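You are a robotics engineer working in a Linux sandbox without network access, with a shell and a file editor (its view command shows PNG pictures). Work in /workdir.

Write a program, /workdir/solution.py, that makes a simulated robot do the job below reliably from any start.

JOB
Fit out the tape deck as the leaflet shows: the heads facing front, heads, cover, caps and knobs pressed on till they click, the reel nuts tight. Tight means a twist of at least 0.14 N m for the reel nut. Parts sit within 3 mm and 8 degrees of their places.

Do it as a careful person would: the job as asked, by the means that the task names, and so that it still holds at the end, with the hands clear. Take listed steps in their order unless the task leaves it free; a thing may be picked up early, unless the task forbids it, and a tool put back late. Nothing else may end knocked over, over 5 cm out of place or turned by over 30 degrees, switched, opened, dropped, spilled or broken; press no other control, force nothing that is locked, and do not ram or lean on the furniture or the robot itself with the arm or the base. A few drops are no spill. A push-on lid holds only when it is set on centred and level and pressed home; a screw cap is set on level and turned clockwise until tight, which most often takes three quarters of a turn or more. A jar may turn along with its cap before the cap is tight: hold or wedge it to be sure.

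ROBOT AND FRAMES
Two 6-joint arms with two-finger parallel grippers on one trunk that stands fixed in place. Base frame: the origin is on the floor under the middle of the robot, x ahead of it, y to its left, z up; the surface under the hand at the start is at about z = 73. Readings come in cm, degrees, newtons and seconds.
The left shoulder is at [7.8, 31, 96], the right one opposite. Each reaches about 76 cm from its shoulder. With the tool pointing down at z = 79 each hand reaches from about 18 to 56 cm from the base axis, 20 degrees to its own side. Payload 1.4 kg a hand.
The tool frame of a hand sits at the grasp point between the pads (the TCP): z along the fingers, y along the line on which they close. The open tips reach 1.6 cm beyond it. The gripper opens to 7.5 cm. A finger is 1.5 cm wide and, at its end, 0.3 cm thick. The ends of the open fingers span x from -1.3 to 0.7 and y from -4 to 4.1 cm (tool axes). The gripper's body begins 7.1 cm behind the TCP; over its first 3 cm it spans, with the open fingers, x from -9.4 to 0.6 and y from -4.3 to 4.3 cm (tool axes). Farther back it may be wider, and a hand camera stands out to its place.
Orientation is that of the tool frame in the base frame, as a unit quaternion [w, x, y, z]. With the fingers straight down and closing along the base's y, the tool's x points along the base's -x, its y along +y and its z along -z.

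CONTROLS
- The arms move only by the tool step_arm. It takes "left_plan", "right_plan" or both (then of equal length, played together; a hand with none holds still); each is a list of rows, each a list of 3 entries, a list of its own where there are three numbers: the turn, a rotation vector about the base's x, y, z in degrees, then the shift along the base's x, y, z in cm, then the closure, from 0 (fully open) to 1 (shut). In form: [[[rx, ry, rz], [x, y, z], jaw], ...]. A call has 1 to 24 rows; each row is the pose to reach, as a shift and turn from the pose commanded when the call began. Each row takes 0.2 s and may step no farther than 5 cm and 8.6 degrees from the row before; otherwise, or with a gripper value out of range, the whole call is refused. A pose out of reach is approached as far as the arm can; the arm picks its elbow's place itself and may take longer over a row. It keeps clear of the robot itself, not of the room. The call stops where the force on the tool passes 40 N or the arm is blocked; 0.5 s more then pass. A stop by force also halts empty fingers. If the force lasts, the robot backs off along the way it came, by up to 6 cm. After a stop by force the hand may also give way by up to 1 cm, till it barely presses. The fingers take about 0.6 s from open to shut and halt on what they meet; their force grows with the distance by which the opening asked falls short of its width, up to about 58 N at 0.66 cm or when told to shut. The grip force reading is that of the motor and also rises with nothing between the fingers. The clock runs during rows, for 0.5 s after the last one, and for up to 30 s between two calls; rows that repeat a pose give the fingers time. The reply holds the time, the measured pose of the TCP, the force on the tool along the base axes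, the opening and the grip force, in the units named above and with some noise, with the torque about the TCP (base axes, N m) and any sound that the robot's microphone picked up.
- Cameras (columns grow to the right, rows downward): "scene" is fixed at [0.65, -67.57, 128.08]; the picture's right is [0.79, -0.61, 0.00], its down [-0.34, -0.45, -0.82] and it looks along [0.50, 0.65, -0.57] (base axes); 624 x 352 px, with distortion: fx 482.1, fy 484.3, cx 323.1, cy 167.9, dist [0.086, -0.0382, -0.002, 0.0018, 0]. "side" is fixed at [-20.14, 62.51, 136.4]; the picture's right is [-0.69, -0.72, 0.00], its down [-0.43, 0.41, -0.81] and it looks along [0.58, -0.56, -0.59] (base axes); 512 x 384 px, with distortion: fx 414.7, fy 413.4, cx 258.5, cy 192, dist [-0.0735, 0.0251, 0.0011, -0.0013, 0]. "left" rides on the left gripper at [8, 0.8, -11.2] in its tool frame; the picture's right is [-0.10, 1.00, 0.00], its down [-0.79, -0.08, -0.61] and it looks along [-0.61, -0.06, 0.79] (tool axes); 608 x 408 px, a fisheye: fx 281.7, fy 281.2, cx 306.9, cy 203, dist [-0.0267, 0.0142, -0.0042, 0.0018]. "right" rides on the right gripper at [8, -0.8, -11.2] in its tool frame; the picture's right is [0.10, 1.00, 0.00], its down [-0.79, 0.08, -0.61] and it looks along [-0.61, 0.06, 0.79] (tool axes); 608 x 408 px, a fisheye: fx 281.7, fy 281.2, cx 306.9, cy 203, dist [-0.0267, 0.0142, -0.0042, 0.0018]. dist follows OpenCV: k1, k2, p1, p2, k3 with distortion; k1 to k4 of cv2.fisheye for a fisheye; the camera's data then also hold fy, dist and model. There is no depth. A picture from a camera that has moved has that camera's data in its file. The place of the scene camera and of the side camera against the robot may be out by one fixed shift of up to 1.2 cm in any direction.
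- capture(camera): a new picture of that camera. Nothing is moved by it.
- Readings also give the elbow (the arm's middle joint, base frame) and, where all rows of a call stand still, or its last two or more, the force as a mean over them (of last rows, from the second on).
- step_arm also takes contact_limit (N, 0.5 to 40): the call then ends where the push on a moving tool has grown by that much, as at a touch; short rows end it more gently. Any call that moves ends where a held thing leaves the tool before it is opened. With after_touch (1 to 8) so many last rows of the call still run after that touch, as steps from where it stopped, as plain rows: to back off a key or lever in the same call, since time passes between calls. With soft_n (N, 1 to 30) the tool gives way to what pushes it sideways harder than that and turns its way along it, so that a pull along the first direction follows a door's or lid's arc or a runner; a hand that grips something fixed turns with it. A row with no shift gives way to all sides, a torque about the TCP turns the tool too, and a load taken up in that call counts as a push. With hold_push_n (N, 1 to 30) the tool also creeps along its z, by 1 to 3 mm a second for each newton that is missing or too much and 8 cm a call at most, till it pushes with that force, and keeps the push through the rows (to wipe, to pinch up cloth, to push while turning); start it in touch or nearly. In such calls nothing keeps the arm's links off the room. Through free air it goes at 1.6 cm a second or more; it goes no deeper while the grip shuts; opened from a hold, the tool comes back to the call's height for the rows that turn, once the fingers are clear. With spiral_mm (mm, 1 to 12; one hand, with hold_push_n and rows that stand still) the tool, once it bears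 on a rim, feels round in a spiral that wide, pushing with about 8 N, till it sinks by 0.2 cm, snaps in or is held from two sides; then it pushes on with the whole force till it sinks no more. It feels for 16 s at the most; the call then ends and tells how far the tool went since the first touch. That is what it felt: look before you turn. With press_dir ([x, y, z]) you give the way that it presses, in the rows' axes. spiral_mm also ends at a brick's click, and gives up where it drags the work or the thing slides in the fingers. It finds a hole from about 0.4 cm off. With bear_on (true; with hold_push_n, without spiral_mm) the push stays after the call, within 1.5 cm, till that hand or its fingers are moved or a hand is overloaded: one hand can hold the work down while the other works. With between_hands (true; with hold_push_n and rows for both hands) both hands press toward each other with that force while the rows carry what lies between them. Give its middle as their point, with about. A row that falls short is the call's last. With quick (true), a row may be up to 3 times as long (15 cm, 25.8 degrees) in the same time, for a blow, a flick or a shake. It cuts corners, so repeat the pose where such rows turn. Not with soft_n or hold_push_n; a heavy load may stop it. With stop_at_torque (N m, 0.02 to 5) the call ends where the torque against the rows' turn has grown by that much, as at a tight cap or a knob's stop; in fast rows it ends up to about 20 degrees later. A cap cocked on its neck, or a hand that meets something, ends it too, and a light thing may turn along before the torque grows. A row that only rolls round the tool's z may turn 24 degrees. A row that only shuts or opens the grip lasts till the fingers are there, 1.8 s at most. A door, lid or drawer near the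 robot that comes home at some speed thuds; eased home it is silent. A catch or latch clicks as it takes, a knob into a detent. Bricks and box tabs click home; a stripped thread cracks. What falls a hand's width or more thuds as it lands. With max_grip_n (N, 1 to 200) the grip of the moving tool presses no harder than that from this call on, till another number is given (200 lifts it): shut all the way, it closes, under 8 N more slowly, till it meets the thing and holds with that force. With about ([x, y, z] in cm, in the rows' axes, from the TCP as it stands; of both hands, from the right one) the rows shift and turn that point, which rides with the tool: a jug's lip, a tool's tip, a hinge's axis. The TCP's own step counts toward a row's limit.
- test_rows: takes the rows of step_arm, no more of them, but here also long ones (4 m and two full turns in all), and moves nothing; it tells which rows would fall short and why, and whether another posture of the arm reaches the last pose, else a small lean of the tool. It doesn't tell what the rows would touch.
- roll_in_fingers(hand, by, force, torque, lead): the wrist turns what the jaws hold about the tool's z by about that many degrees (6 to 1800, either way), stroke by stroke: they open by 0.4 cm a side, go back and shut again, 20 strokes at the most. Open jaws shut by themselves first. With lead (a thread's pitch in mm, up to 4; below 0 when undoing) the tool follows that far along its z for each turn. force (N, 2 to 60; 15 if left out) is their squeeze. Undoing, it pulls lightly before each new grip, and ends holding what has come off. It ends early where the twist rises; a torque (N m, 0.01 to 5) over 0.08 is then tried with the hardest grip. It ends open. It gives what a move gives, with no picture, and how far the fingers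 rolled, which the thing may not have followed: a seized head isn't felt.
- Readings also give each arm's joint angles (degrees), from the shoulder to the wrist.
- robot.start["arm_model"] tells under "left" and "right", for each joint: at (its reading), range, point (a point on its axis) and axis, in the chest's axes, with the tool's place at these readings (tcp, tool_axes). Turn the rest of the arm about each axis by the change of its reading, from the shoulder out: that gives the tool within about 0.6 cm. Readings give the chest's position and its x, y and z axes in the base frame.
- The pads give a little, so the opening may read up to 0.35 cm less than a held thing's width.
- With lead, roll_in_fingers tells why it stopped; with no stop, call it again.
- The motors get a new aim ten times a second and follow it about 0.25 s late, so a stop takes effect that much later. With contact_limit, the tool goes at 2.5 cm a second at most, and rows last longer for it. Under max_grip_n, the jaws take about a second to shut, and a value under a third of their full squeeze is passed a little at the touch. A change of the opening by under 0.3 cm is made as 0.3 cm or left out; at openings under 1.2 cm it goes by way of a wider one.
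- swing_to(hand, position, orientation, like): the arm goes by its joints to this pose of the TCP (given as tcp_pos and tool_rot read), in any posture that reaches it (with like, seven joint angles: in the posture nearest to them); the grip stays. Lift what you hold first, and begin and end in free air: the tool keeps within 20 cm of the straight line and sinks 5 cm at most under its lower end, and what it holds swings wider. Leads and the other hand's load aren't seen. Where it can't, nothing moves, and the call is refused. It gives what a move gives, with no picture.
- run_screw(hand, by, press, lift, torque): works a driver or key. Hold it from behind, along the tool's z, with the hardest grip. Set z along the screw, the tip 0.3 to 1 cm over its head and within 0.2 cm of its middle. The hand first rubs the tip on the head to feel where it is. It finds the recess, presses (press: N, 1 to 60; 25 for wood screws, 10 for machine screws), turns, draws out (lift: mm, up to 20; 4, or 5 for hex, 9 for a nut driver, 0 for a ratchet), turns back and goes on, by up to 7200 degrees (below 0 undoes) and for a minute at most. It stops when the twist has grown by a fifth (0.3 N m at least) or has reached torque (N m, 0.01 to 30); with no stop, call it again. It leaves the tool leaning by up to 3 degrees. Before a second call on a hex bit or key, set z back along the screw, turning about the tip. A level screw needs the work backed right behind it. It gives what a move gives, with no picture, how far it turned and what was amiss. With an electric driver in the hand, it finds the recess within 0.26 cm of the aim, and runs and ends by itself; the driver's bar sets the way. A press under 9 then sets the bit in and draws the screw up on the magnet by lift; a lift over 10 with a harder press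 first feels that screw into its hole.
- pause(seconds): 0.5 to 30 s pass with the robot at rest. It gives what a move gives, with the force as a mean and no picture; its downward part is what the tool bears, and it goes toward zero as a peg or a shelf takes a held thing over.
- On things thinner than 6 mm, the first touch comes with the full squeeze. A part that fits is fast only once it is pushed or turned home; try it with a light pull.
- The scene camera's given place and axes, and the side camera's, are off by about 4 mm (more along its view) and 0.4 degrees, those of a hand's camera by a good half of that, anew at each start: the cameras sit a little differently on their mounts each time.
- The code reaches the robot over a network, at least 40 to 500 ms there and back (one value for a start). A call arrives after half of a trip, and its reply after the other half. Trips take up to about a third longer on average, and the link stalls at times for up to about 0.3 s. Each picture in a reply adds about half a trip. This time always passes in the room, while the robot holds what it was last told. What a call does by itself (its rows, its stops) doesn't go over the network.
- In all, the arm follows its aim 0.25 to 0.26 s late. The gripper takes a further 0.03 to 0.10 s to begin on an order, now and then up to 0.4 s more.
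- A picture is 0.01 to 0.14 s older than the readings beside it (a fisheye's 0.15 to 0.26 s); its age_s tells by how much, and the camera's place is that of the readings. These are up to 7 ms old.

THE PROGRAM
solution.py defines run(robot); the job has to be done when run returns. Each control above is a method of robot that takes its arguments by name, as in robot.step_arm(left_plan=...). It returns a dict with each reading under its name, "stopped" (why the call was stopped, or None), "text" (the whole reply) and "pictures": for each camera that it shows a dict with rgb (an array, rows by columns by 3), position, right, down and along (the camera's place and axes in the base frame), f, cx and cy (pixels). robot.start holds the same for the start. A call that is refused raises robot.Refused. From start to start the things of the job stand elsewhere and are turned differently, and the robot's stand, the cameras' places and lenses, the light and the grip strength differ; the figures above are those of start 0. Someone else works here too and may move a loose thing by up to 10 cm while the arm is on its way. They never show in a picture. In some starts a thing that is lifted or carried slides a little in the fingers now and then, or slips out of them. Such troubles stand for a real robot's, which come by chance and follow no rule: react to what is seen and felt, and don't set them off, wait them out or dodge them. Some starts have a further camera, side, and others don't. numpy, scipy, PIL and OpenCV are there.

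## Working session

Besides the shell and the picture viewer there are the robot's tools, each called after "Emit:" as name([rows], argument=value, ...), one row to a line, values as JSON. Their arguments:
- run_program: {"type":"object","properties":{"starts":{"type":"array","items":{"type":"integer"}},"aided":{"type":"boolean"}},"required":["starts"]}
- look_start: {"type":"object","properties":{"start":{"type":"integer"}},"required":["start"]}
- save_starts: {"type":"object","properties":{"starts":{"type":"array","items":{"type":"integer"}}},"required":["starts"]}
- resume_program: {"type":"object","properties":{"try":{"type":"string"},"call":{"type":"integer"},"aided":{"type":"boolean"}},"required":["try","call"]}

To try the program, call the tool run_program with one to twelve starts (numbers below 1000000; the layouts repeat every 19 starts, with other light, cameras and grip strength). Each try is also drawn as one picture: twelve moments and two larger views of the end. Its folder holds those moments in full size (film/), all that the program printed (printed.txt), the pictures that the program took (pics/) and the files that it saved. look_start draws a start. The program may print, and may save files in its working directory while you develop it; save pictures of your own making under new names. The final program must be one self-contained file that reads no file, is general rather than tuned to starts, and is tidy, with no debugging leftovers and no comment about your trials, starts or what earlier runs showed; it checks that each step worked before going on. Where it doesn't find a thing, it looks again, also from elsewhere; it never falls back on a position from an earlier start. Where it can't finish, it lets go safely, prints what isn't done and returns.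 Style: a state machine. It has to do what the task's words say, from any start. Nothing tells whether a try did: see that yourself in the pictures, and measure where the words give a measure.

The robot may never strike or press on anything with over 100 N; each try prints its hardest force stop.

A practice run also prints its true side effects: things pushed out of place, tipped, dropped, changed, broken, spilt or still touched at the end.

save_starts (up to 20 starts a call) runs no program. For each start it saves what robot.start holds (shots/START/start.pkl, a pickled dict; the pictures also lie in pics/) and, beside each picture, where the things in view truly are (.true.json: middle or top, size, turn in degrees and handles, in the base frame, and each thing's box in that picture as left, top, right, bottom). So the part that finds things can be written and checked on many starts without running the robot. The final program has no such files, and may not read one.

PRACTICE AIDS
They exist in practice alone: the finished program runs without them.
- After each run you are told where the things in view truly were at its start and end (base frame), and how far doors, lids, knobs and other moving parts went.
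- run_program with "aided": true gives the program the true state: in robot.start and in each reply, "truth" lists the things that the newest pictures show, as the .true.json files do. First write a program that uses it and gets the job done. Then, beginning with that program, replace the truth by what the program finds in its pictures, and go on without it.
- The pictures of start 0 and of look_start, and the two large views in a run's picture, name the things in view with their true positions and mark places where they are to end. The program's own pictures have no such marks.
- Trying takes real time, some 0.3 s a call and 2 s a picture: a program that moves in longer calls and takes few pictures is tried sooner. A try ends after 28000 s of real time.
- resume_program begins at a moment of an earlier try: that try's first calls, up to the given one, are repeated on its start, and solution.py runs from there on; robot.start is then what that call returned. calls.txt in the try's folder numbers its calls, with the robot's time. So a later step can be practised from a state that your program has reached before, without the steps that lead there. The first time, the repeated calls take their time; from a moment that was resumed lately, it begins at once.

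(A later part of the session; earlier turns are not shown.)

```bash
        note('   grip', (grip[:3, 3] - self.grip[:3, 3]) @ np.array([ahead, EY, down]).T, np.degrees(difference(grip, self.grip)[4]), support(shape, grip, [own], things))  # dev
        self.grip = grip

    def holding_at(self, at):
        """The tool's pose that has the held part at a pose; with a reel, the hand keeps the axes that were planned."""
        tool = at @ inverse(self.grip)
        if self.part.kind is REELS or not np.isfinite(strain(self.arm, tool)[0]):
            axes = (at @ self.leg.grasp.tool)[:3, :3]
            return pose(apply(at, self.nose) - axes @ apply(self.grip, self.nose), axes)
        return tool

    def let_go(self, stop):
        arm = self.arm
        self.part.pose, self.grip = arm.tool @ self.grip, None
        self.bench.parts.append(self.part)
        arm.open_to(stop.opening)
        self.shift(arm, stop.empty_way, pace=0.4)

    def put_down(self, stop=None):
        """Sets the part down to take it anew."""
        arm, stop = self.arm, stop or self.leg.end
        self.travel(arm, self.holding_at(pose(stop.loaded_way[-1]) @ stop.pose))
        self.fit_grip(arm.look(self.held()), 0.04, 0.08, 1.0)
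        arm.move(self.holding_at(pose(0.3 * stop.loaded_way[0]) @ stop.pose), pace=0.5)
        arm.move(self.holding_at(pose(-0.12 * EZ) @ stop.pose), pace=0.2)
        self.feel_grip()
        self.let_go(stop)
        self.part.pose = stop.pose
        return State.PLAN if self.confirm(self.views_from_above(self.part.centre)) else State.FIND

    def views_from_above(self, place):
        return self.view_of(place, 18 + self.part.shape.radius) if is_low(self.arm, self.arm.tool, place) else [self.arm.look()]

    # ------------------------------------------------------------------------------------------ fitting

    @property
    def nose(self):
        """The point of the part that goes first onto its post or into its slot."""
        return self.part.shape.low[2] * EZ

    def goal(self, height, offset=(0, 0, 0), lean=(0, 0, 0)):
        """The tool's pose with the part's nose so high over its seat, shifted and leaning (degrees) in the deck's axes."""
        seat = self.seat.pose(self.bench)
        at = pose(apply(seat, self.nose) - self.leg.end.pose[:3, :3] @ self.nose, self.leg.end.pose[:3, :3] if self.part.kind.round else seat[:3, :3])
        return self.holding_at(moved(at, seat[:3, :3] @ offset + height * EZ, seat[:3, :3] @ np.radians(lean), apply(seat, self.nose)))

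    def over_seat(self):
        """Where the held part's nose is from its seated place, in the deck's axes."""
        return apply(inverse(self.seat.pose(self.bench)) @ self.arm.tool @ self.grip, self.nose) - self.nose

    def post_watcher(self):
        """Brings the other hand's camera to where it sees the held part from above."""
        other = next(arm for arm in self.bench.arms if arm is not self.arm)
        place = apply(self.arm.tool @ self.grip, self.part.shape.high[2] * EZ) + 0.1 * EZ
        screens = [Thing('hand', BULK, self.arm.tool @ pose(-7 * EZ * 0))]
        tool = viewpoint(other, place, 19 + 0.5 * self.part.shape.radius, screens=[Thing('hand', hand_at(self.arm.opening, True), self.arm.tool)])
        if tool is not None:
            other.set_opening(FULL_OPENING)
            self.travel(other, tool)
            self.watcher = other

    def sight_held(self, resting=False):
        """Learns from a picture where the held part is. If it rests on top of its post or slot, its height is known."""
        arm, shape = self.arm, self.part.shape
        hand = [Thing('hand', hand_at(arm.opening, True), arm.tool)] * bool(self.watcher)
        view = (self.watcher or arm).look(self.held() + hand, loaded=resting and not self.watcher)
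        if not self.watcher and not resting:
            return self.fit_grip(view, 0.04, 0.08, 1.0)
        if view.placed:
            tool, things = arm.tool if self.watcher else view.tool, self.others() + hand
            at = believed = tool @ self.grip
            if resting:
                at = pose(EZ * (apply(self.seat.pose(self.bench), self.nose)[2] + self.seat.entry - apply(at, self.nose)[2])) @ at
            shifts = grid(*[spread(-0.6, 0.6, 0.06)] * 2, (0,)).reshape(-1, 3)
            best = shifts[np.argmax(support(shape, at, [view], things, shifts, 1.0) - 0.1 * length(shifts))]
            freedom = freedom_of(np.diag([0.2, 0.2, 0.02 if resting else 0.15]), np.diag([1.5, 1.5, 0.0 if self.part.kind.round else 0.5]))
            at = refine(shape, pose(best) @ at, [view], freedom, things, expected=at)
            note('   held', resting, apply(at, self.nose) - apply(believed, self.nose), np.degrees(difference(at, believed)[3:]), support(shape, at, [view], things))  # dev
            if support(shape, at, [view], things)[0] > 0.15:
                self.grip = inverse(tool) @ (at if not (resting and self.watcher) else pose(EZ * (believed[2, 3] - at[2, 3])) @ at)
        return None

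    def enter(self):
        """Gets the part onto its post or into its slot, looking where it has come to rest after each miss."""
        arm, seat = self.arm, self.seat
        self.travel(arm, self.goal(seat.entry + 1.2))
        arm.sounds = ''
        for attempt in range(10):
            if not self.watcher and (attempt == 3 or attempt == 0 and is_low(arm, arm.tool, seat.pose(self.bench)[:3, 3])):
                self.post_watcher()
            self.sight_held()
            around = 0.11 * (attempt > 3) * turn(EZ, 140 * attempt) @ EX
            entered = self.sweep(around, attempt) if self.part.shape is HEAD else self.peck(around)
            self.feel_grip()
            if entered:
                return State.PRESS
            self.sight_held(resting=True)
            arm.move(self.goal(seat.entry + 1.0), steady=True)
        self.shunned.append(self.leg.end.tool)
        raise Trouble(f'the {self.part.name} would not go into its place')

    def peck(self, offset):
        """Lowers the part onto its post, and tells whether it went on."""
        arm, entry = self.arm, self.seat.entry
        holes = apply(self.grip, [self.nose + x * EX for x in ((-6, 6) if self.part.kind is COVERS else (0,))])
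        arm.move(self.goal(entry + 0.7, offset), pace=0.4)
        for height in (0.4, 0.3, 0.25, 0.25):
            arm.move(self.goal(entry + height, offset))
            note('   hover', self.over_seat(), np.degrees(difference(arm.tool, self.goal(0))[3:]))  # dev
            if length((apply(arm.tool, holes) - apply(self.goal(0, offset), holes))[:, :2]).max() < 0.07:
                break
        arm.move(self.goal(entry - 0.8, offset), pace=0.15)
        note('   peck', self.over_seat(), entry, arm.felt('ft_force'), arm.sounds)  # dev
        return self.over_seat()[2] < entry - 0.4

    def sweep(self, offset, attempt):
        """Draws a head's blade, one corner down, over its slot till that corner is caught, then rights it and presses.

        It tells whether the blade went in.
        """
        arm, entry = self.arm, self.seat.entry
        pointing = self.leg.end.tool[:3, 2] @ self.bench.deck.pose[:3, :3]
        x, y = np.where(abs(pointing[:2]) > 0.1, -np.sign(pointing[:2]), (-1) ** attempt)
        way, lean = np.array([x, y, 0]), np.array([-7 * y, 3.5 * x, 0])
        start = self.goal(entry + 0.4, offset - 0.28 * way, lean)
        arm.move(start, pace=0.5)
        arm.settle(start, 0.1, 2, apply(self.grip, self.nose))
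        note('   start', self.over_seat())  # dev
        arm.move(self.goal(entry - 0.25, offset - 0.28 * way, lean), self.goal(entry - 0.35, offset + 0.55 * way, lean), pace=0.07)
        note('   swept', self.over_seat(), arm.felt('ft_force'))  # dev
        righted = self.goal(entry - 0.3, offset)
        arm.move(self.goal(entry - 0.6, offset + 0.3 * way), self.pressing(righted, 9), pace=0.2, steady=True)
        note('   righted', self.over_seat(), np.degrees(difference(arm.tool, self.goal(0))[3:]), arm.felt('ft_force'), arm.sounds)  # dev
        if 'snap' not in arm.sounds and self.over_seat()[2] > entry - 0.45:
            arm.move(self.pressing(righted, 16), pace=0.15, steady=True)
            note('   pressed', self.over_seat(), np.degrees(difference(arm.tool, self.goal(0))[3:]), arm.felt('ft_force'), arm.sounds)  # dev
        return 'snap' in arm.sounds or self.over_seat()[2] < entry - 0.5

    def pressing(self, tool, force):
        return self.arm.pressing(tool, apply(tool @ self.grip, self.nose), -force * EZ)

    def press(self):
        """Lowers the part to its seat and, if it is one that clicks, presses till it does."""
        arm, seat = self.arm, self.seat
        lowest = THREAD_START - 0.25 if seat.kind is NUTS else self.leg.end.pose[2, 3] - seat.pose(self.bench)[2, 3] if seat.kind is REELS else -0.05
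        if 'snap' not in arm.sounds and self.part.shape is not HEAD:
            arm.move(self.goal(lowest), pace=0.25, steady=True)
            note('   lowered', self.over_seat(), arm.felt('ft_force'), arm.sounds)  # dev
        for force in (14, 22, 30) if seat.clicks else ():
            if 'snap' not in arm.sounds:
                arm.move(self.pressing(self.goal(0), force), pace=0.15, steady=True)
                note('   press', force, self.over_seat(), np.degrees(difference(arm.tool, self.goal(0))[3:]), arm.felt('ft_force'), arm.sounds, arm.reply['stopped'])  # dev
        if seat.clicks and not arm.reply['stopped']:
            arm.move(self.goal(0), pace=0.4, steady=True)
        return State.RELEASE

    def release(self):
        self.let_go(self.leg.end)
        return State.CHECK

    def height_over_seat(self):
        """How high above its seat a picture shows the part, or None if it isn't there."""
        part, seat = self.part, self.seat.pose(self.bench)
        views, things = self.views_from_above(seat[:3, 3]), self.others()
        shifts = np.outer(spread(-0.1, self.seat.entry + 0.2, 0.05), EZ)
        at = pose(shifts[np.argmax(support(part.shape, seat, views, things, shifts, 0.7))]) @ seat
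        part.pose = refine(part.shape, at, views, freedom_of(np.diag([0.02, 0.02, 0.3]), np.diag([1.5, 1.5, 0.0])), things)
        seen = sight(part.kind, part.pose, views, things)
        note('   height', part.pose[:3, 3] - seat[:3, 3], np.degrees(difference(part.pose, seat)[3:]), seen)  # dev
        return part.pose[2, 3] - seat[2, 3] if seen > 0.45 * part.kind.plain else None

    def check(self):
        """Sees whether the part has stayed in its place and is all the way down."""
        height, seat = self.height_over_seat(), self.seat
        if height is None or height > seat.entry - 0.15:
            self.lose(self.part, seat.pose(self.bench)[:3, 3])
            raise Trouble(f'the {self.part.name} has not stayed in its place')
        if seat.kind is NUTS:
            return State.SPIN
        if height > 0.22 or seat.clicks and 'snap' not in self.arm.sounds:
            return State.PUSH_HOME
        return self.accept()

    def accept(self):
        self.part.pose, self.seat.done = self.seat.pose(self.bench), True
        self.seated.append(self.part)
        return State.CHOOSE

    def touch_pose(self, point):
        """A tool pose in which the shut fingers' lowest edge is on a point of the part's top."""
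        choices = list(itertools.product(range(0, 360, 15), range(20, 51, 5)))
        tools = np.array([pose(point, hand_axes(*choice)) @ pose(-LOWEST_CORNERS[0]) for choice in choices])
        tool = next(easiest(self.arm, tools, [tilt / 40 for _, tilt in choices], 0, 0.5, obstacles(self.arm, self.part)), None)
        if tool is None:
            raise Trouble(f'the top of the {self.part.name} is out of reach')
        return tool

    def push_home(self):
        """Pushes with the shut fingers on a part that is in its place but not all the way down."""
        arm, part = self.arm, self.part
        self.pushes += 1
        if self.pushes > 3:
            print(f'The {self.seat.name} would not go all the way down.')
            return State.FINISH
        beside_post = 0 if self.seat.clicks else min(0.75 * part.shape.high[0], 1.2)
        point = part.pose[:3, 3] + part.shape.high[2] * EZ + beside_post * unit((arm.foot - part.centre) * (1, 1, 0))
        tool, travel = self.touch_pose(point), part.pose[2, 3] - self.seat.pose(self.bench)[2, 3]
        arm.open_to(0, max_grip_n=10)
        self.travel(arm, pose(2 * EZ) @ tool)
        arm.look()
        arm.move(pose(0.4 * EZ) @ tool, pace=0.4)
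        arm.move(pose(-travel * EZ) @ tool, arm.pressing(pose(-travel * EZ) @ tool, point, -(18 + 4 * self.pushes if self.seat.clicks else 6) * EZ), pace=0.15)
        note('   pushed', apply(arm.tool, LOWEST_CORNERS[0]) - point, arm.felt('ft_force'), arm.sounds)  # dev
        arm.move(pose(RISE * EZ) @ tool, pace=0.4, steady=True)
        arm.open_to(FULL_OPENING)
        return State.CHECK

    # ------------------------------------------------------------------------------------------ the nuts

    def nut_height(self):
        height = self.height_over_seat()
        if height is None:
            self.lose(self.part, self.seat.pose(self.bench)[:3, 3])
            raise Trouble('the reel nut has come off its spindle')
        return height

    def spin(self):
        """Runs the nut down its thread with a fingertip that goes round on its top."""
        arm, seat, stalls = self.arm, self.seat.pose(self.bench), 0
        height = self.part.pose[2, 3] - seat[2, 3]
        for _ in range(6):
            top = seat[:3, 3] + (height + NUT.high[2]) * EZ
            tool, turns_left = self.touch_pose(top), min(4, height / PITCH + 1)
            arm.open_to(0, max_grip_n=10)
            self.travel(arm, pose(0.95 * EX + 1.5 * EZ) @ tool)
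            arm.move(pose(0.95 * EX + 0.4 * EZ) @ tool, pace=0.4)
            pressed = arm.pressing(tool, top, -4 * EZ)
            arm.move(pose(0.95 * EX) @ pressed, pace=0.15)
            note('   touch', apply(arm.tool, LOWEST_CORNERS[0]) - top, arm.felt('ft_force'))  # dev
            arm.move(*[pose(1.2 * turn(EZ, -360 * f) @ EX - min(height, PITCH * f) * EZ) @ pressed for f in np.arange(0.1, turns_left, 0.1)], steady=True)
            note('   orbited', turns_left, apply(arm.tool, LOWEST_CORNERS[0]) - top, arm.felt('ft_force'))  # dev
            arm.set_opening(4.5)
            self.shift(arm, [RISE * EZ], pace=0.4)
            before, height = height, self.nut_height()
            stalls += before - height < 0.08
            if height < 0.06 or stalls > (height > 0.15):
                break
        return State.TIGHTEN

    def stroke(self):
        """Tool poses along the longest clockwise turn that the hand can make about the nut."""
        arm, axis = self.arm, self.seat.pose(self.bench)[:3, 3]
        middle, things = np.r_[axis[:2], self.part.pose[2, 3] + 1.1], obstacles(arm, self.part)
        directions, arcs = heading(axis - arm.foot) + np.arange(98, -99, -7), []
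        for tilt in range(0, 51, 10):
            tools = np.array([pose(middle, hand_axes(d, tilt)) @ pose(-np.array(BITES[tilt > 20][0])) for d in directions])
            fine = [cost < 1.8 and clearance(arm_balls(arm, q, 4.2), things) > 0.3 for cost, q in zip(strain(arm, tools), arm.calibration.joints(tools)[0])]
            arcs += [[tools[k] for k in run] for ok, run in itertools.groupby(range(len(tools)), fine.__getitem__) if ok]
        arc = max(arcs, key=lambda tools: min(len(tools), 15), default=[])
        if len(arc) < 4:
            raise Trouble('the reel nut cannot be turned')
        return arc[max(0, (len(arc) - 15) // 2):][:15]

    def tighten(self):
        """Turns the nut with the fingers, stroke by stroke, till it is down and has twice stopped the hand."""
        arm, stops = self.arm, 0
        for _ in range(50):
            arc = self.stroke()
            arm.set_opening(4.4)
            self.travel(arm, pose(2 * EZ) @ arc[0])
            arm.move(arc[0], pace=0.3)
            arm.settle(arc[0], 0.15, 2)
            arm.open_to(0, max_grip_n=20)
            note('   gripped', arm.opening, arm.felt('wrist_torque'))  # dev
            gripped = 2.4 < arm.opening < 3.2
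            if gripped:
                start = arm.tool  # dev
                arm.move(*[pose(-PITCH * k * 7 / 360 * EZ) @ tool for k, tool in enumerate(arc)][1:], pace=0.6, stop_at_torque=TIGHTENING_TORQUE)
                note('   turned', np.degrees(difference(arm.tool, start)[5]), len(arc) * 7 - 7, arm.opening, arm.felt('wrist_torque'), arm.reply['stopped'], arm.sounds)  # dev
            stopped = gripped and 'torque' in (arm.reply['stopped'] or '')
            arm.open_to(4.4)
            self.shift(arm, [2.5 * EZ], pace=0.5)
            stops = stops + 1 if self.nut_height() < 0.15 and stopped else 0
            if stops == 2:
                return self.accept()
        print(f'The {self.seat.name} would not get tight.')
        return State.FINISH

    # ------------------------------------------------------------------------------------------ setbacks and the end

    def recover(self):
        """Gets the hand clear, puts back what it holds, and starts the seat over."""
        if self.grip is not None:
            self.shift(self.arm, [2 * EZ], pace=0.4)
            if isinstance(self.trouble, Slipped):
                self.lose(self.part, (self.arm.tool @ self.grip)[:3, 3])
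                self.grip = None
            else:
                return self.put_down(self.leg.start)
        for arm in self.bench.arms:
            if not arm.parked:
                self.shift(arm, [2 * EZ], pace=0.5)
        return State.FIND

    def finish(self):
        """Lets go, takes the hands clear and tells what isn't done."""
        actions = [lambda: self.grip is not None and self.put_down(self.leg.start)]
        actions += [functools.partial(self.park, arm) for arm in self.bench.arms if self.bench.deck]
        for action in actions:
            try:
                action()
            except (Trouble, self.robot.Refused) as trouble:
                self.trouble = trouble
        undone = [seat.name for step in self.steps for seat in step if not seat.done]
        if undone:
            print(f'Not done: {", ".join(undone)}.', f'The last trouble: {self.trouble}.' if self.trouble else '')
        else:
            print('The tape deck is fitted out.')


def run(robot):
    Job(robot).run()
E
sed -i 's/^import copy$/import copy\nimport enum/' src/a_geometry.py
python - <<'E'
s=open('/workdir/src/j_job.py').read()
s=s.replace("        screens = [Thing('hand', BULK, self.arm.tool @ pose(-7 * EZ * 0))]\n","")
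open('/workdir/src/j_job.py','w').write(s)
s=open('/workdir/src/i_planning.py').read()
s=s.replace("obstacles(arm) + list(screens) + other_hand(arm, 4.0) * bool(screens))","obstacles(arm) + (other_hand(arm) + other_hand(arm, 4.0)) * bool(screens))")
open('/workdir/src/i_planning.py','w').write(s)
s=open('/workdir/dev/lib.py').read()
s=s.replace("def load(ns,upto=None):\n","""def load(ns,upto=None):
    ns.setdefault('note',lambda *a:None)
    def describe(stop):
        np=ns['np']; heading=ns['heading']; t=stop.tool
        return 'h%.0f t%.0f c%.1f %s'%(heading(-t[:3,0]) if abs(t[2,1])<.5 else heading(t[:3,2]),np.degrees(np.arctan2(-t[2,0],-t[2,2])) if abs(t[2,1])<.5 else np.degrees(np.arcsin(-t[2,2])),stop.cost,'' if stop.site.seat else stop.pose[:2,3].round(0))
    ns['describe']=describe
""")
open('/workdir/dev/lib.py','w').write(s)
E
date
```

```text
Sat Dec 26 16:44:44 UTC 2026
```

```bash
cd /workdir; ls -la . src dev runs | head -120; wc -l src/*.py; cat dev/lib.py
```

```text
.:
total 48
drwxr-xr-x  9 agent agent 4096 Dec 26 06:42 .
drwxr-xr-x 22 root  root  4096 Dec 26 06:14 ..
drwxr-xr-x  3 agent agent 4096 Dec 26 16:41 dev
drwxr-xr-x  2 agent agent 4096 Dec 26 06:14 pics
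drwxr-xr-x 38 agent agent 4096 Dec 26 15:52 runs
drwxr-xr-x 21 agent agent 4096 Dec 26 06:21 shots
-rw-r--r--  1 agent agent 6371 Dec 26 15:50 solution.py
drwxr-xr-x  2 agent agent 4096 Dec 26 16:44 src
drwxr-xr-x  3 agent agent 4096 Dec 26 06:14 start0
drwxr-xr-x  2 agent agent 4096 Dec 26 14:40 v

dev:
total 151572
drwxr-xr-x 3 agent agent     4096 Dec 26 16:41 .
drwxr-xr-x 9 agent agent     4096 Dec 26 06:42 ..
drwxr-xr-x 2 agent agent     4096 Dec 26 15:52 __pycache__
-rw-r--r-- 1 agent agent      808 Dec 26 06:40 ba0.pkl
-rw-r--r-- 1 agent agent     2687 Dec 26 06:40 ba0.py
-rw-r--r-- 1 agent agent     4833 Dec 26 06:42 ba1.pkl
-rw-r--r-- 1 agent agent     2789 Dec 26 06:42 ba1.py
-rw-r--r-- 1 agent agent    16540 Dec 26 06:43 ba2.pkl
-rw-r--r-- 1 agent agent      834 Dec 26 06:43 ba2.py
-rw-r--r-- 1 agent agent     1510 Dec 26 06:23 base.py
-rw-r--r-- 1 agent agent     2116 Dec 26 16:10 col.py
-rw-r--r-- 1 agent agent      582 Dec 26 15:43 dbg.py
-rw-r--r-- 1 agent agent      988 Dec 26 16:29 dbg2.py
-rw-r--r-- 1 agent agent      947 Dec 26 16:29 dbg3.py
-rw-r--r-- 1 agent agent     1786 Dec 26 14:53 dims.py
-rw-r--r-- 1 agent agent     4564 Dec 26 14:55 dims2.py
-rw-r--r-- 1 agent agent     1263 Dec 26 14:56 dims3.py
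-rw-r--r-- 1 agent agent      968 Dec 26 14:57 dims4.py
-rw-r--r-- 1 agent agent     1215 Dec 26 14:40 fing.py
-rw-r--r-- 1 agent agent      481 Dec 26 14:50 fing2.py
-rw-r--r-- 1 agent agent     1411 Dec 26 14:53 fing3.py
-rw-r--r-- 1 agent agent     1145 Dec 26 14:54 fing4.py
-rw-r--r-- 1 agent agent     1727 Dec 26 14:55 fing5.py
-rw-r--r-- 1 agent agent     4601 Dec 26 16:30 found0.pkl
-rw-r--r-- 1 agent agent     4601 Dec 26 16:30 found1.pkl
-rw-r--r-- 1 agent agent     4601 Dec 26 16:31 found10.pkl
-rw-r--r-- 1 agent agent     4601 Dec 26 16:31 found11.pkl
-rw-r--r-- 1 agent agent     4601 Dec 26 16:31 found12.pkl
-rw-r--r-- 1 agent agent     4601 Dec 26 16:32 found13.pkl
-rw-r--r-- 1 agent agent     4601 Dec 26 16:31 found14.pkl
-rw-r--r-- 1 agent agent     4601 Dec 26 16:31 found15.pkl
-rw-r--r-- 1 agent agent     4601 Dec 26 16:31 found16.pkl
-rw-r--r-- 1 agent agent     4096 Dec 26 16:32 found17.pkl
-rw-r--r-- 1 agent agent     4601 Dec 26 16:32 found18.pkl
-rw-r--r-- 1 agent agent     4601 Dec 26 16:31 found2.pkl
-rw-r--r-- 1 agent agent     4601 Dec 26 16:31 found3.pkl
-rw-r--r-- 1 agent agent     4601 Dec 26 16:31 found4.pkl
-rw-r--r-- 1 agent agent     4601 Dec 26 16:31 found5.pkl
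-rw-r--r-- 1 agent agent     4601 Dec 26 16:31 found6.pkl
-rw-r--r-- 1 agent agent     4601 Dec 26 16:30 found7.pkl
-rw-r--r-- 1 agent agent     4601 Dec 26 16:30 found8.pkl
-rw-r--r-- 1 agent agent     4601 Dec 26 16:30 found9.pkl
-rw-r--r-- 1 agent agent     1380 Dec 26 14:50 fric.py
-rw-r--r-- 1 agent agent      777 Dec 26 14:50 fric2.py
-rw-r--r-- 1 agent agent      993 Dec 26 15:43 fric3.py
-rw-r--r-- 1 agent agent 77411582 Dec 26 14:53 fviews.pkl
-rw-r--r-- 1 agent agent     3445 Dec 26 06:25 geo.py
-rw-r--r-- 1 agent agent     1547 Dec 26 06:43 km.py
-rw-r--r-- 1 agent agent   590635 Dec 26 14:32 km2.pkl
-rw-r--r-- 1 agent agent     1149 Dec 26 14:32 km2.py
-rw-r--r-- 1 agent agent     1510 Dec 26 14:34 km3.py
-rw-r--r-- 1 agent agent      641 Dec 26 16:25 l2.py
-rw-r--r-- 1 agent agent      298 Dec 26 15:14 layouts.py
-rw-r--r-- 1 agent agent     1967 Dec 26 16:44 lib.py
-rw-r--r-- 1 agent agent      624 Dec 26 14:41 mont.py
-rw-r--r-- 1 agent agent      175 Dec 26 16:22 prof.py
-rw-r--r-- 1 agent agent     1213 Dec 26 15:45 reelik.py
-rw-r--r-- 1 agent agent      545 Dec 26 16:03 room.py
-rw-r--r-- 1 agent agent      837 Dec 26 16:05 room2.py
-rw-r--r-- 1 agent agent     1221 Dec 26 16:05 room3.py
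-rw-r--r-- 1 agent agent     1145 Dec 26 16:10 room4.py
-rw-r--r-- 1 agent agent     1423 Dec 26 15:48 stiff.py
-rw-r--r-- 1 agent agent     1950 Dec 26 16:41 stiff2.py
-rw-r--r-- 1 agent agent    83407 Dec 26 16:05 surveys.pkl
-rw-r--r-- 1 agent agent     2977 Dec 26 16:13 t_find.py
-rw-r--r-- 1 agent agent     1412 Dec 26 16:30 t_parts.py
-rw-r--r-- 1 agent agent     2688 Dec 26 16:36 t_plan.py
-rw-r--r-- 1 agent agent 76714094 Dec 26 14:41 views0.pkl
-rw-r--r-- 1 agent agent     6259 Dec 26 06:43 vis0.py
-rw-r--r-- 1 agent agent    13487 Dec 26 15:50 xp.py
-rw-r--r-- 1 agent agent      550 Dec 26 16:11 z1.py
-rw-r--r-- 1 agent agent     2084 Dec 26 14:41 zoom.py
-rw-r--r-- 1 agent agent      806 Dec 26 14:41 zoom2.py

runs:
total 152
drwxr-xr-x 38 agent agent 4096 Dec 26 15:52 .
drwxr-xr-x  9 agent agent 4096 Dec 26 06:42 ..
drwxr-xr-x  3 agent agent 4096 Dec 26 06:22 002_start3
drwxr-xr-x  4 agent agent 4096 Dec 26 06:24 003_start0
drwxr-xr-x  4 agent agent 4096 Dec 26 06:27 004_start12
drwxr-xr-x  4 agent agent 4096 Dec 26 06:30 005_start0
drwxr-xr-x  4 agent agent 4096 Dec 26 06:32 006_start1
drwxr-xr-x  4 agent agent 4096 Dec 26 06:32 006_start2
drwxr-xr-x  4 agent agent 4096 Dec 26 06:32 006_start3
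drwxr-xr-x  4 agent agent 4096 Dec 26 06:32 006_start4
drwxr-xr-x  4 agent agent 4096 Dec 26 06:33 006_start5
drwxr-xr-x  4 agent agent 4096 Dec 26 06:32 006_start6
drwxr-xr-x  4 agent agent 4096 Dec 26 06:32 006_start7
drwxr-xr-x  4 agent agent 4096 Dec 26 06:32 006_start8
drwxr-xr-x  4 agent agent 4096 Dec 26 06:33 006_start9
drwxr-xr-x  4 agent agent 4096 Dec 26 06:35 007_start0
drwxr-xr-x  4 agent agent 4096 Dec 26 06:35 007_start10
drwxr-xr-x  4 agent agent 4096 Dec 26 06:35 007_start11
drwxr-xr-x  4 agent agent 4096 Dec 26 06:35 007_start12
drwxr-xr-x  4 agent agent 4096 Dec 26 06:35 007_start13
drwxr-xr-x  4 agent agent 4096 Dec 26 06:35 007_start14
drwxr-xr-x  4 agent agent 4096 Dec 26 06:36 007_start15
drwxr-xr-x  4 agent agent 4096 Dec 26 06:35 007_start16
drwxr-xr-x  4 agent agent 4096 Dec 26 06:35 007_start17
drwxr-xr-x  4 agent agent 4096 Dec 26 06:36 007_start18
drwxr-xr-x  4 agent agent 4096 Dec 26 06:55 008_start0
drwxr-xr-x  4 agent agent 4096 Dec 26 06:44 008_start19
drwxr-xr-x  4 agent agent 4096 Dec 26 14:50 009_start0
   104 src/a_geometry.py
   104 src/b_shapes.py
    72 src/c_kinematics.py
   188 src/d_pictures.py
   192 src/e_scene.py
   249 src/f_calibration.py
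   183 src/g_arm.py
   207 src/h_finding.py
   359 src/i_planning.py
   624 src/j_job.py
  2282 total
import sys,glob,pickle,os,time,json
def load(ns,upto=None):
    ns.setdefault('note',lambda *a:None)
    def describe(stop):
        np=ns['np']; heading=ns['heading']; t=stop.tool
        return 'h%.0f t%.0f c%.1f %s'%(heading(-t[:3,0]) if abs(t[2,1])<.5 else heading(t[:3,2]),np.degrees(np.arctan2(-t[2,0],-t[2,2])) if abs(t[2,1])<.5 else np.degrees(np.arcsin(-t[2,2])),stop.cost,'' if stop.site.seat else stop.pose[:2,3].round(0))
    ns['describe']=describe
    for f in sorted(glob.glob('/workdir/src/[a-z]_*.py')):
        if upto and os.path.basename(f)[0]>upto: break
        exec(compile(open(f).read(),f,'exec'),ns)
import threading,traceback
def watchdog(seconds):
    main=threading.main_thread().ident
    def bark():
        time.sleep(seconds)
        print('WATCHDOG'); traceback.print_stack(sys._current_frames().get(main),file=sys.stdout); sys.stdout.flush(); os._exit(3)
    threading.Thread(target=bark,daemon=True).start()
class Recorder:
    """logs all calls to calls.pkl"""
    def __init__(s,robot):
        s._r=robot; s.start=robot.start; s.Refused=robot.Refused; s._f=open('calls.pkl','wb'); pickle.dump(('start',{},s._pack(robot.start)),s._f); s.n=0
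    def _pack(s,o):
        import cv2
        if 'pictures' not in o: return o
        return {**o,'pictures':{k:{**p,'rgb':cv2.imencode('.png',p['rgb'])[1]} for k,p in o['pictures'].items()}}
    def __getattr__(s,name):
        def call(**kw):
            s.n+=1
            o=getattr(s._r,name)(**kw); pickle.dump((name,kw,s._pack(o)),s._f); s._f.flush(); return o
        return call
def calls(run):
    import cv2
    out=[]
    with open(f'/workdir/runs/{run}/calls.pkl','rb') as f:
        while True:
            try: out.append(pickle.load(f))
            except (EOFError,pickle.UnpicklingError): return out
def unpack(o):
    import cv2
    if 'pictures' not in o: return o
    return {**o,'pictures':{k:{**p,'rgb':cv2.imdecode(p['rgb'],1)} for k,p in o['pictures'].items()}}
```

```bash
cd /workdir; cat src/a_geometry.py src/b_shapes.py src/c_kinematics.py
```

```text
import copy
import enum
import functools
import itertools
import math
import operator
from dataclasses import dataclass, field

import cv2
import numpy as np
from scipy.spatial import ConvexHull
from scipy.spatial.transform import Rotation

# Lengths are in cm and angles in degrees unless a name says otherwise; poses are 4 x 4 matrices.

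# ---------------------------------------------------------------------------------------------- geometry

EX, EY, EZ = np.eye(3)
first = operator.itemgetter(0)


def length(v):
    return np.sqrt(np.einsum('...k,...k', v, v))


def unit(v):
    return v / (length(v)[..., None] + 1e-12)


def cross(a, b):
    return a[..., (1, 2, 0)] * b[..., (2, 0, 1)] - a[..., (2, 0, 1)] * b[..., (1, 2, 0)]


def rotation(vector):
    """The rotation matrix of a rotation vector in radians."""
    return cv2.Rodrigues(np.array(vector, float))[0]


def turn(axis, degrees):
    return rotation(np.asarray(axis, float) * math.radians(degrees))


def rotation_vector(matrix):
    return Rotation.from_matrix(matrix).as_rotvec()


def angle_between(a, b):
    return math.degrees(math.acos(np.clip(unit(a) @ unit(b), -1, 1)))


def align(a, b):
    """The least rotation that takes the direction a to b."""
    return turn(unit(cross(a, b)), angle_between(a, b))


def heading(v):
    return math.degrees(math.atan2(v[1], v[0]))


def wrap(degrees):
    return (degrees + 180) % 360 - 180


def pose(position=(0, 0, 0), axes=None):
    t = np.eye(4)
    t[:3, 3] = position
    if axes is not None:
        t[:3, :3] = axes
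    return t


def inverse(t):
    return pose(-t[:3, :3].T @ t[:3, 3], t[:3, :3].T)


def apply(t, points):
    return np.asarray(points, float) @ t[:3, :3].T + t[:3, 3]


def moved(t, shift=(0, 0, 0), spin=(0, 0, 0), about=None):
    """The pose t, turned by spin (radians, world axes) about a point or its own origin, then shifted."""
    about = t[:3, 3] if about is None else np.asarray(about, float)
    r = rotation(spin)
    return pose(r @ (t[:3, 3] - about) + about + shift, r @ t[:3, :3])


def difference(a, b):
    """The shift and the rotation vector (radians) that take the pose b to a."""
    return np.r_[a[:3, 3] - b[:3, 3], rotation_vector(a[:3, :3] @ b[:3, :3].T)]


def square_axes(columns):
    u, _, v = np.linalg.svd(np.array(columns, float).T)
    return u @ v


def spread(low, high, step):
    """Evenly spaced values from low to high, about a step apart."""
    return np.linspace(low, high, max(2, int(round(abs(high - low) / step)) + 1))


def grid(*axes):
    """All combinations of the values along the axes, as an array whose last index picks the axis."""
    return np.stack(np.meshgrid(*axes, indexing='ij'), axis=-1)


# ---------------------------------------------------------------------------------------------- shapes

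class Solid:
    """A convex body, given by its corners."""

    def __init__(self, corners):
        self.corners = np.reshape(corners, (-1, 3)).astype(float)
        planes = np.unique(ConvexHull(self.corners).equations.round(5), axis=0)
        self.normals, self.offsets = planes[:, :3], planes[:, 3]


def segment(a, b, step):
    """Points along a straight edge, each with the edge's direction: an array of rows of six."""
    a, b = np.array(a, float), np.array(b, float)
    count = max(1, int(round(length(b - a) / step)))
    points = a + np.outer((np.arange(count) + 0.5) / count, b - a)
    return np.c_[points, np.tile(unit(b - a), (count, 1))]


def circle(radius, z, step, x=0.0, y=0.0):
    a = np.linspace(0, 2 * np.pi, max(12, int(2 * np.pi * radius / step)), endpoint=False)
    return np.c_[x + radius * np.cos(a), y + radius * np.sin(a), z + 0 * a, -np.sin(a), np.cos(a), 0 * a]


def rectangle(x0, x1, y0, y1, z, step):
    corners = [(x0, y0, z), (x1, y0, z), (x1, y1, z), (x0, y1, z)]
    return np.vstack([segment(a, b, step) for a, b in zip(corners, corners[1:] + corners[:1])])


def placed(t, edges):
    """Edge points and their directions, carried along by a pose."""
    return np.c_[apply(t, edges[:, :3]), edges[:, 3:6] @ t[:3, :3].T, edges[:, 6:]]


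def block(x0, x1, y0, y1, z0, z1):
    return Solid(grid((x0, x1), (y0, y1), (z0, z1)))


def drum(radius, z0, z1, x=0.0, y=0.0):
    return Solid([circle(radius, z, radius * 0.39, x, y)[:, :3] for z in (z0, z1)])


class Body:
    """A union of convex solids, with points spread over its skin."""

    def __init__(self, solids, skin):
        self.solids = solids
        corners = np.vstack([s.corners for s in solids])
        self.skin = np.vstack([corners, skin])
        self.low, self.high = corners.min(0), corners.max(0)
        self.centre = (self.low + self.high) / 2
        self.radius = length(corners - self.centre).max()
        self.balls = np.array([np.r_[s.corners.mean(0), length(s.corners - s.corners.mean(0)).max()] for s in solids])

    def hides(self, eye, points, margin):
        """Whether the body, grown by a margin, stands between the eye and each point."""
        hidden, rays = np.zeros(len(points), bool), points - eye
        centres = self.balls[:, :3] - eye
        in_line = length(centres) ** 2 - (unit(rays) @ centres.T) ** 2 < (self.balls[:, 3] + margin) ** 2
        for k in np.nonzero(in_line.any(0))[0]:
            solid, near = self.solids[k], in_line[:, k]
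            slope = solid.normals @ rays[near].T + 1e-9
            crossing = (margin - solid.normals @ eye - solid.offsets)[:, None] / slope
            hidden[near] |= np.where(slope < 0, crossing, 0).max(0) < np.where(slope > 0, crossing, 1).min(0).clip(max=1)
        return hidden


class Shape(Body):
    """A thing made of upright drums (radius, bottom, top[, x, y]) and blocks (ranges of x, y and z)."""

    def __init__(self, drums=(), blocks=(), rings=(), step=0.25):
        self.drums = [(*d, 0.0, 0.0)[:5] for d in drums]
        self.blocks, self.step = np.reshape(blocks, (-1, 3, 2)), step
        edges = [circle(r, z, step, x, y) for r, z0, z1, x, y in self.drums for z in (z0, z1)]
        for x0, x1, y0, y1, z0, z1 in blocks:
            edges += [rectangle(x0, x1, y0, y1, z, step) for z in (z0, z1)]
            edges += [segment((x, y, z0), (x, y, z1), step) for x in (x0, x1) for y in (y0, y1)]
        waists = [circle(r, z, 0.5, x, y) for r, z0, z1, x, y in self.drums for z in spread(z0, z1, 0.6)[1:-1]]
        super().__init__([drum(*d) for d in self.drums] + [block(*b) for b in blocks], np.vstack(edges + waists)[::2, :3])
        self.edges = np.vstack(edges + [circle(r, z, step) for r, z in rings])

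    def distances(self, points):
        """How far each point lies from the shape; below zero inside."""
        (x, y, z), nearest = points.T, np.inf
        beyond = [[np.hypot(x - a, y - b) - radius, np.maximum(z0 - z, z - z1)] for radius, z0, z1, a, b in self.drums]
        beyond += [np.maximum(ends[:, 0] - points, points - ends[:, 1]).T for ends in self.blocks]
        for gaps in map(np.array, beyond):
            nearest = np.minimum(nearest, length(gaps.clip(min=0).T) + gaps.max(0).clip(max=0))
        return nearest

    def outline(self, eye):
        """The edges and flanks that show from an eye point (all in the shape's own frame)."""
        edges = [self.edges]
        for radius, z0, z1, x, y in self.drums:
            toward = np.array([eye[0] - x, eye[1] - y, 0.0])
            if length(toward) > 2 * radius:
                angle = math.degrees(math.acos(radius / length(toward)))
                for side in (-1, 1):
                    foot = (x, y, 0) + radius * turn(EZ, side * angle) @ unit(toward)
                    edges.append(segment(foot + z0 * EZ, foot + z1 * EZ, self.step))
        edges = np.vstack(edges)
        return edges[~self.hides(eye, edges[:, :3], -0.02)]


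# ---------------------------------------------------------------------------------------------- kinematics

JOINTS = [0, 1, 3, 4, 5, 6]  # the readings hold a seventh, fixed joint
LINK_MASSES = np.array([1.2, 1.0, 0.4, 0.35, 0.8])  # kg; rough, they only shape the sag


def turns(axis, angles):
    """Rotation matrices about one axis, for an array of angles in radians."""
    return Rotation.from_rotvec(np.outer(angles, axis)).as_matrix()


def signed_angles(a, b, axis):
    """The angles (radians) about an axis that take the directions a to b."""
    return np.arctan2(cross(a, b) @ axis, np.sum(a * b, axis=-1) - (a @ axis) * (b @ axis))


class Kinematics:
    """The arm as its motors know it. Joint angles are in radians."""

    def __init__(self, model, chest):
        self.rest = np.radians(np.array(model['at'])[JOINTS])
        self.limits = np.radians(np.array(model['range'])[JOINTS])
        self.points = apply(chest, np.array(model['point'])[JOINTS])
        self.axes = unit(np.array(model['axis'])[JOINTS] @ chest[:3, :3].T)
        self.tool = chest @ pose(model['tcp'], square_axes(model['tool_axes']))
        self.wrist = self.points[5] + self.axes[5] * ((self.points[4] - self.points[5]) @ self.axes[5])

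    def forward(self, q):
        """The tool's pose, and a point on and the direction of each joint's axis."""
        t, points, axes = np.eye(4), [], []
        for point, axis, angle in zip(self.points, self.axes, q - self.rest):
            points.append(apply(t, point))
            axes.append(t[:3, :3] @ axis)
            r = rotation(axis * angle)
            t = t @ pose(point - r @ point, r)
        return t @ self.tool, np.array(points), np.array(axes)

    def solve(self, poses, offsets=0.0):
        """Joint angles (less offsets) for an array of tool poses, and how many degrees each keeps from the arm's limits."""
        poses = np.reshape(poses, (-1, 4, 4))
        (up, pitch, _, _, yaw, roll), (base, shoulder, elbow, forearm_end, _, _) = self.axes, self.points
        change = poses[:, :3, :3] @ self.tool[:3, :3].T
        wrist = poses[:, :3, 3] + change @ (self.wrist - self.tool[:3, 3])
        q1 = signed_angles(self.wrist - base, wrist - base, up)
        back = turns(up, -q1)
        wrist, change = base + np.einsum('nij,nj->ni', back, wrist - base), back @ change
        pointing = change @ roll
        q5 = (np.arcsin(np.clip(pointing @ pitch, -1, 1)) - np.arcsin(roll @ pitch)) * np.sign(cross(yaw, roll) @ pitch)
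        yawed = turns(yaw, q5)
        lean = signed_angles(yawed @ roll, pointing, pitch)
        leaned = turns(pitch, lean)
        q6 = signed_angles(yaw, np.einsum('nji,nj->ni', leaned @ yawed, change @ yaw), roll)
        span = wrist - leaned @ (self.wrist - forearm_end) - shoulder
        upper, fore = elbow - shoulder, forearm_end - elbow
        bend = (np.sum(span ** 2, axis=1) - upper @ upper - fore @ fore) / (2 * length(upper) * length(fore))
        bend_at_rest = signed_angles(upper, fore, pitch)
        q3 = np.sign(bend_at_rest) * np.arccos(np.clip(bend, -1, 1)) - bend_at_rest
        q2 = signed_angles(upper + turns(pitch, q3) @ fore, span, pitch)
        q = self.rest + np.c_[q1, q2, q3, lean - q2 - q3, q5, q6] - offsets
        q[:, 3:] = (q[:, 3:] - self.limits[3:].mean(1) + np.pi) % (2 * np.pi) - np.pi + self.limits[3:].mean(1)
        room = np.degrees(np.minimum(q - self.limits[:, 0], self.limits[:, 1] - q))
        room[:, 2] = (room[:, 2] - 15) / 2 - 100 * np.maximum(bend - 1, 0)
        return q, room.min(1)

    def gravity(self, tool, points, axes):
        """The torque (N m) of the arm's weight about each joint."""
        centres = np.array([points[1:3].mean(0), points[2:4].mean(0), points[3:5].mean(0), points[5],
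                            apply(tool, (-3.5, 0, -10))])
        moments = cross(centres[None] - points[:, None], -EZ) * LINK_MASSES[:, None] * 0.0981
        return np.einsum('jkc,jc,jk->j', moments, axes, np.triu(np.ones((6, 6)))[:, 1:])
```

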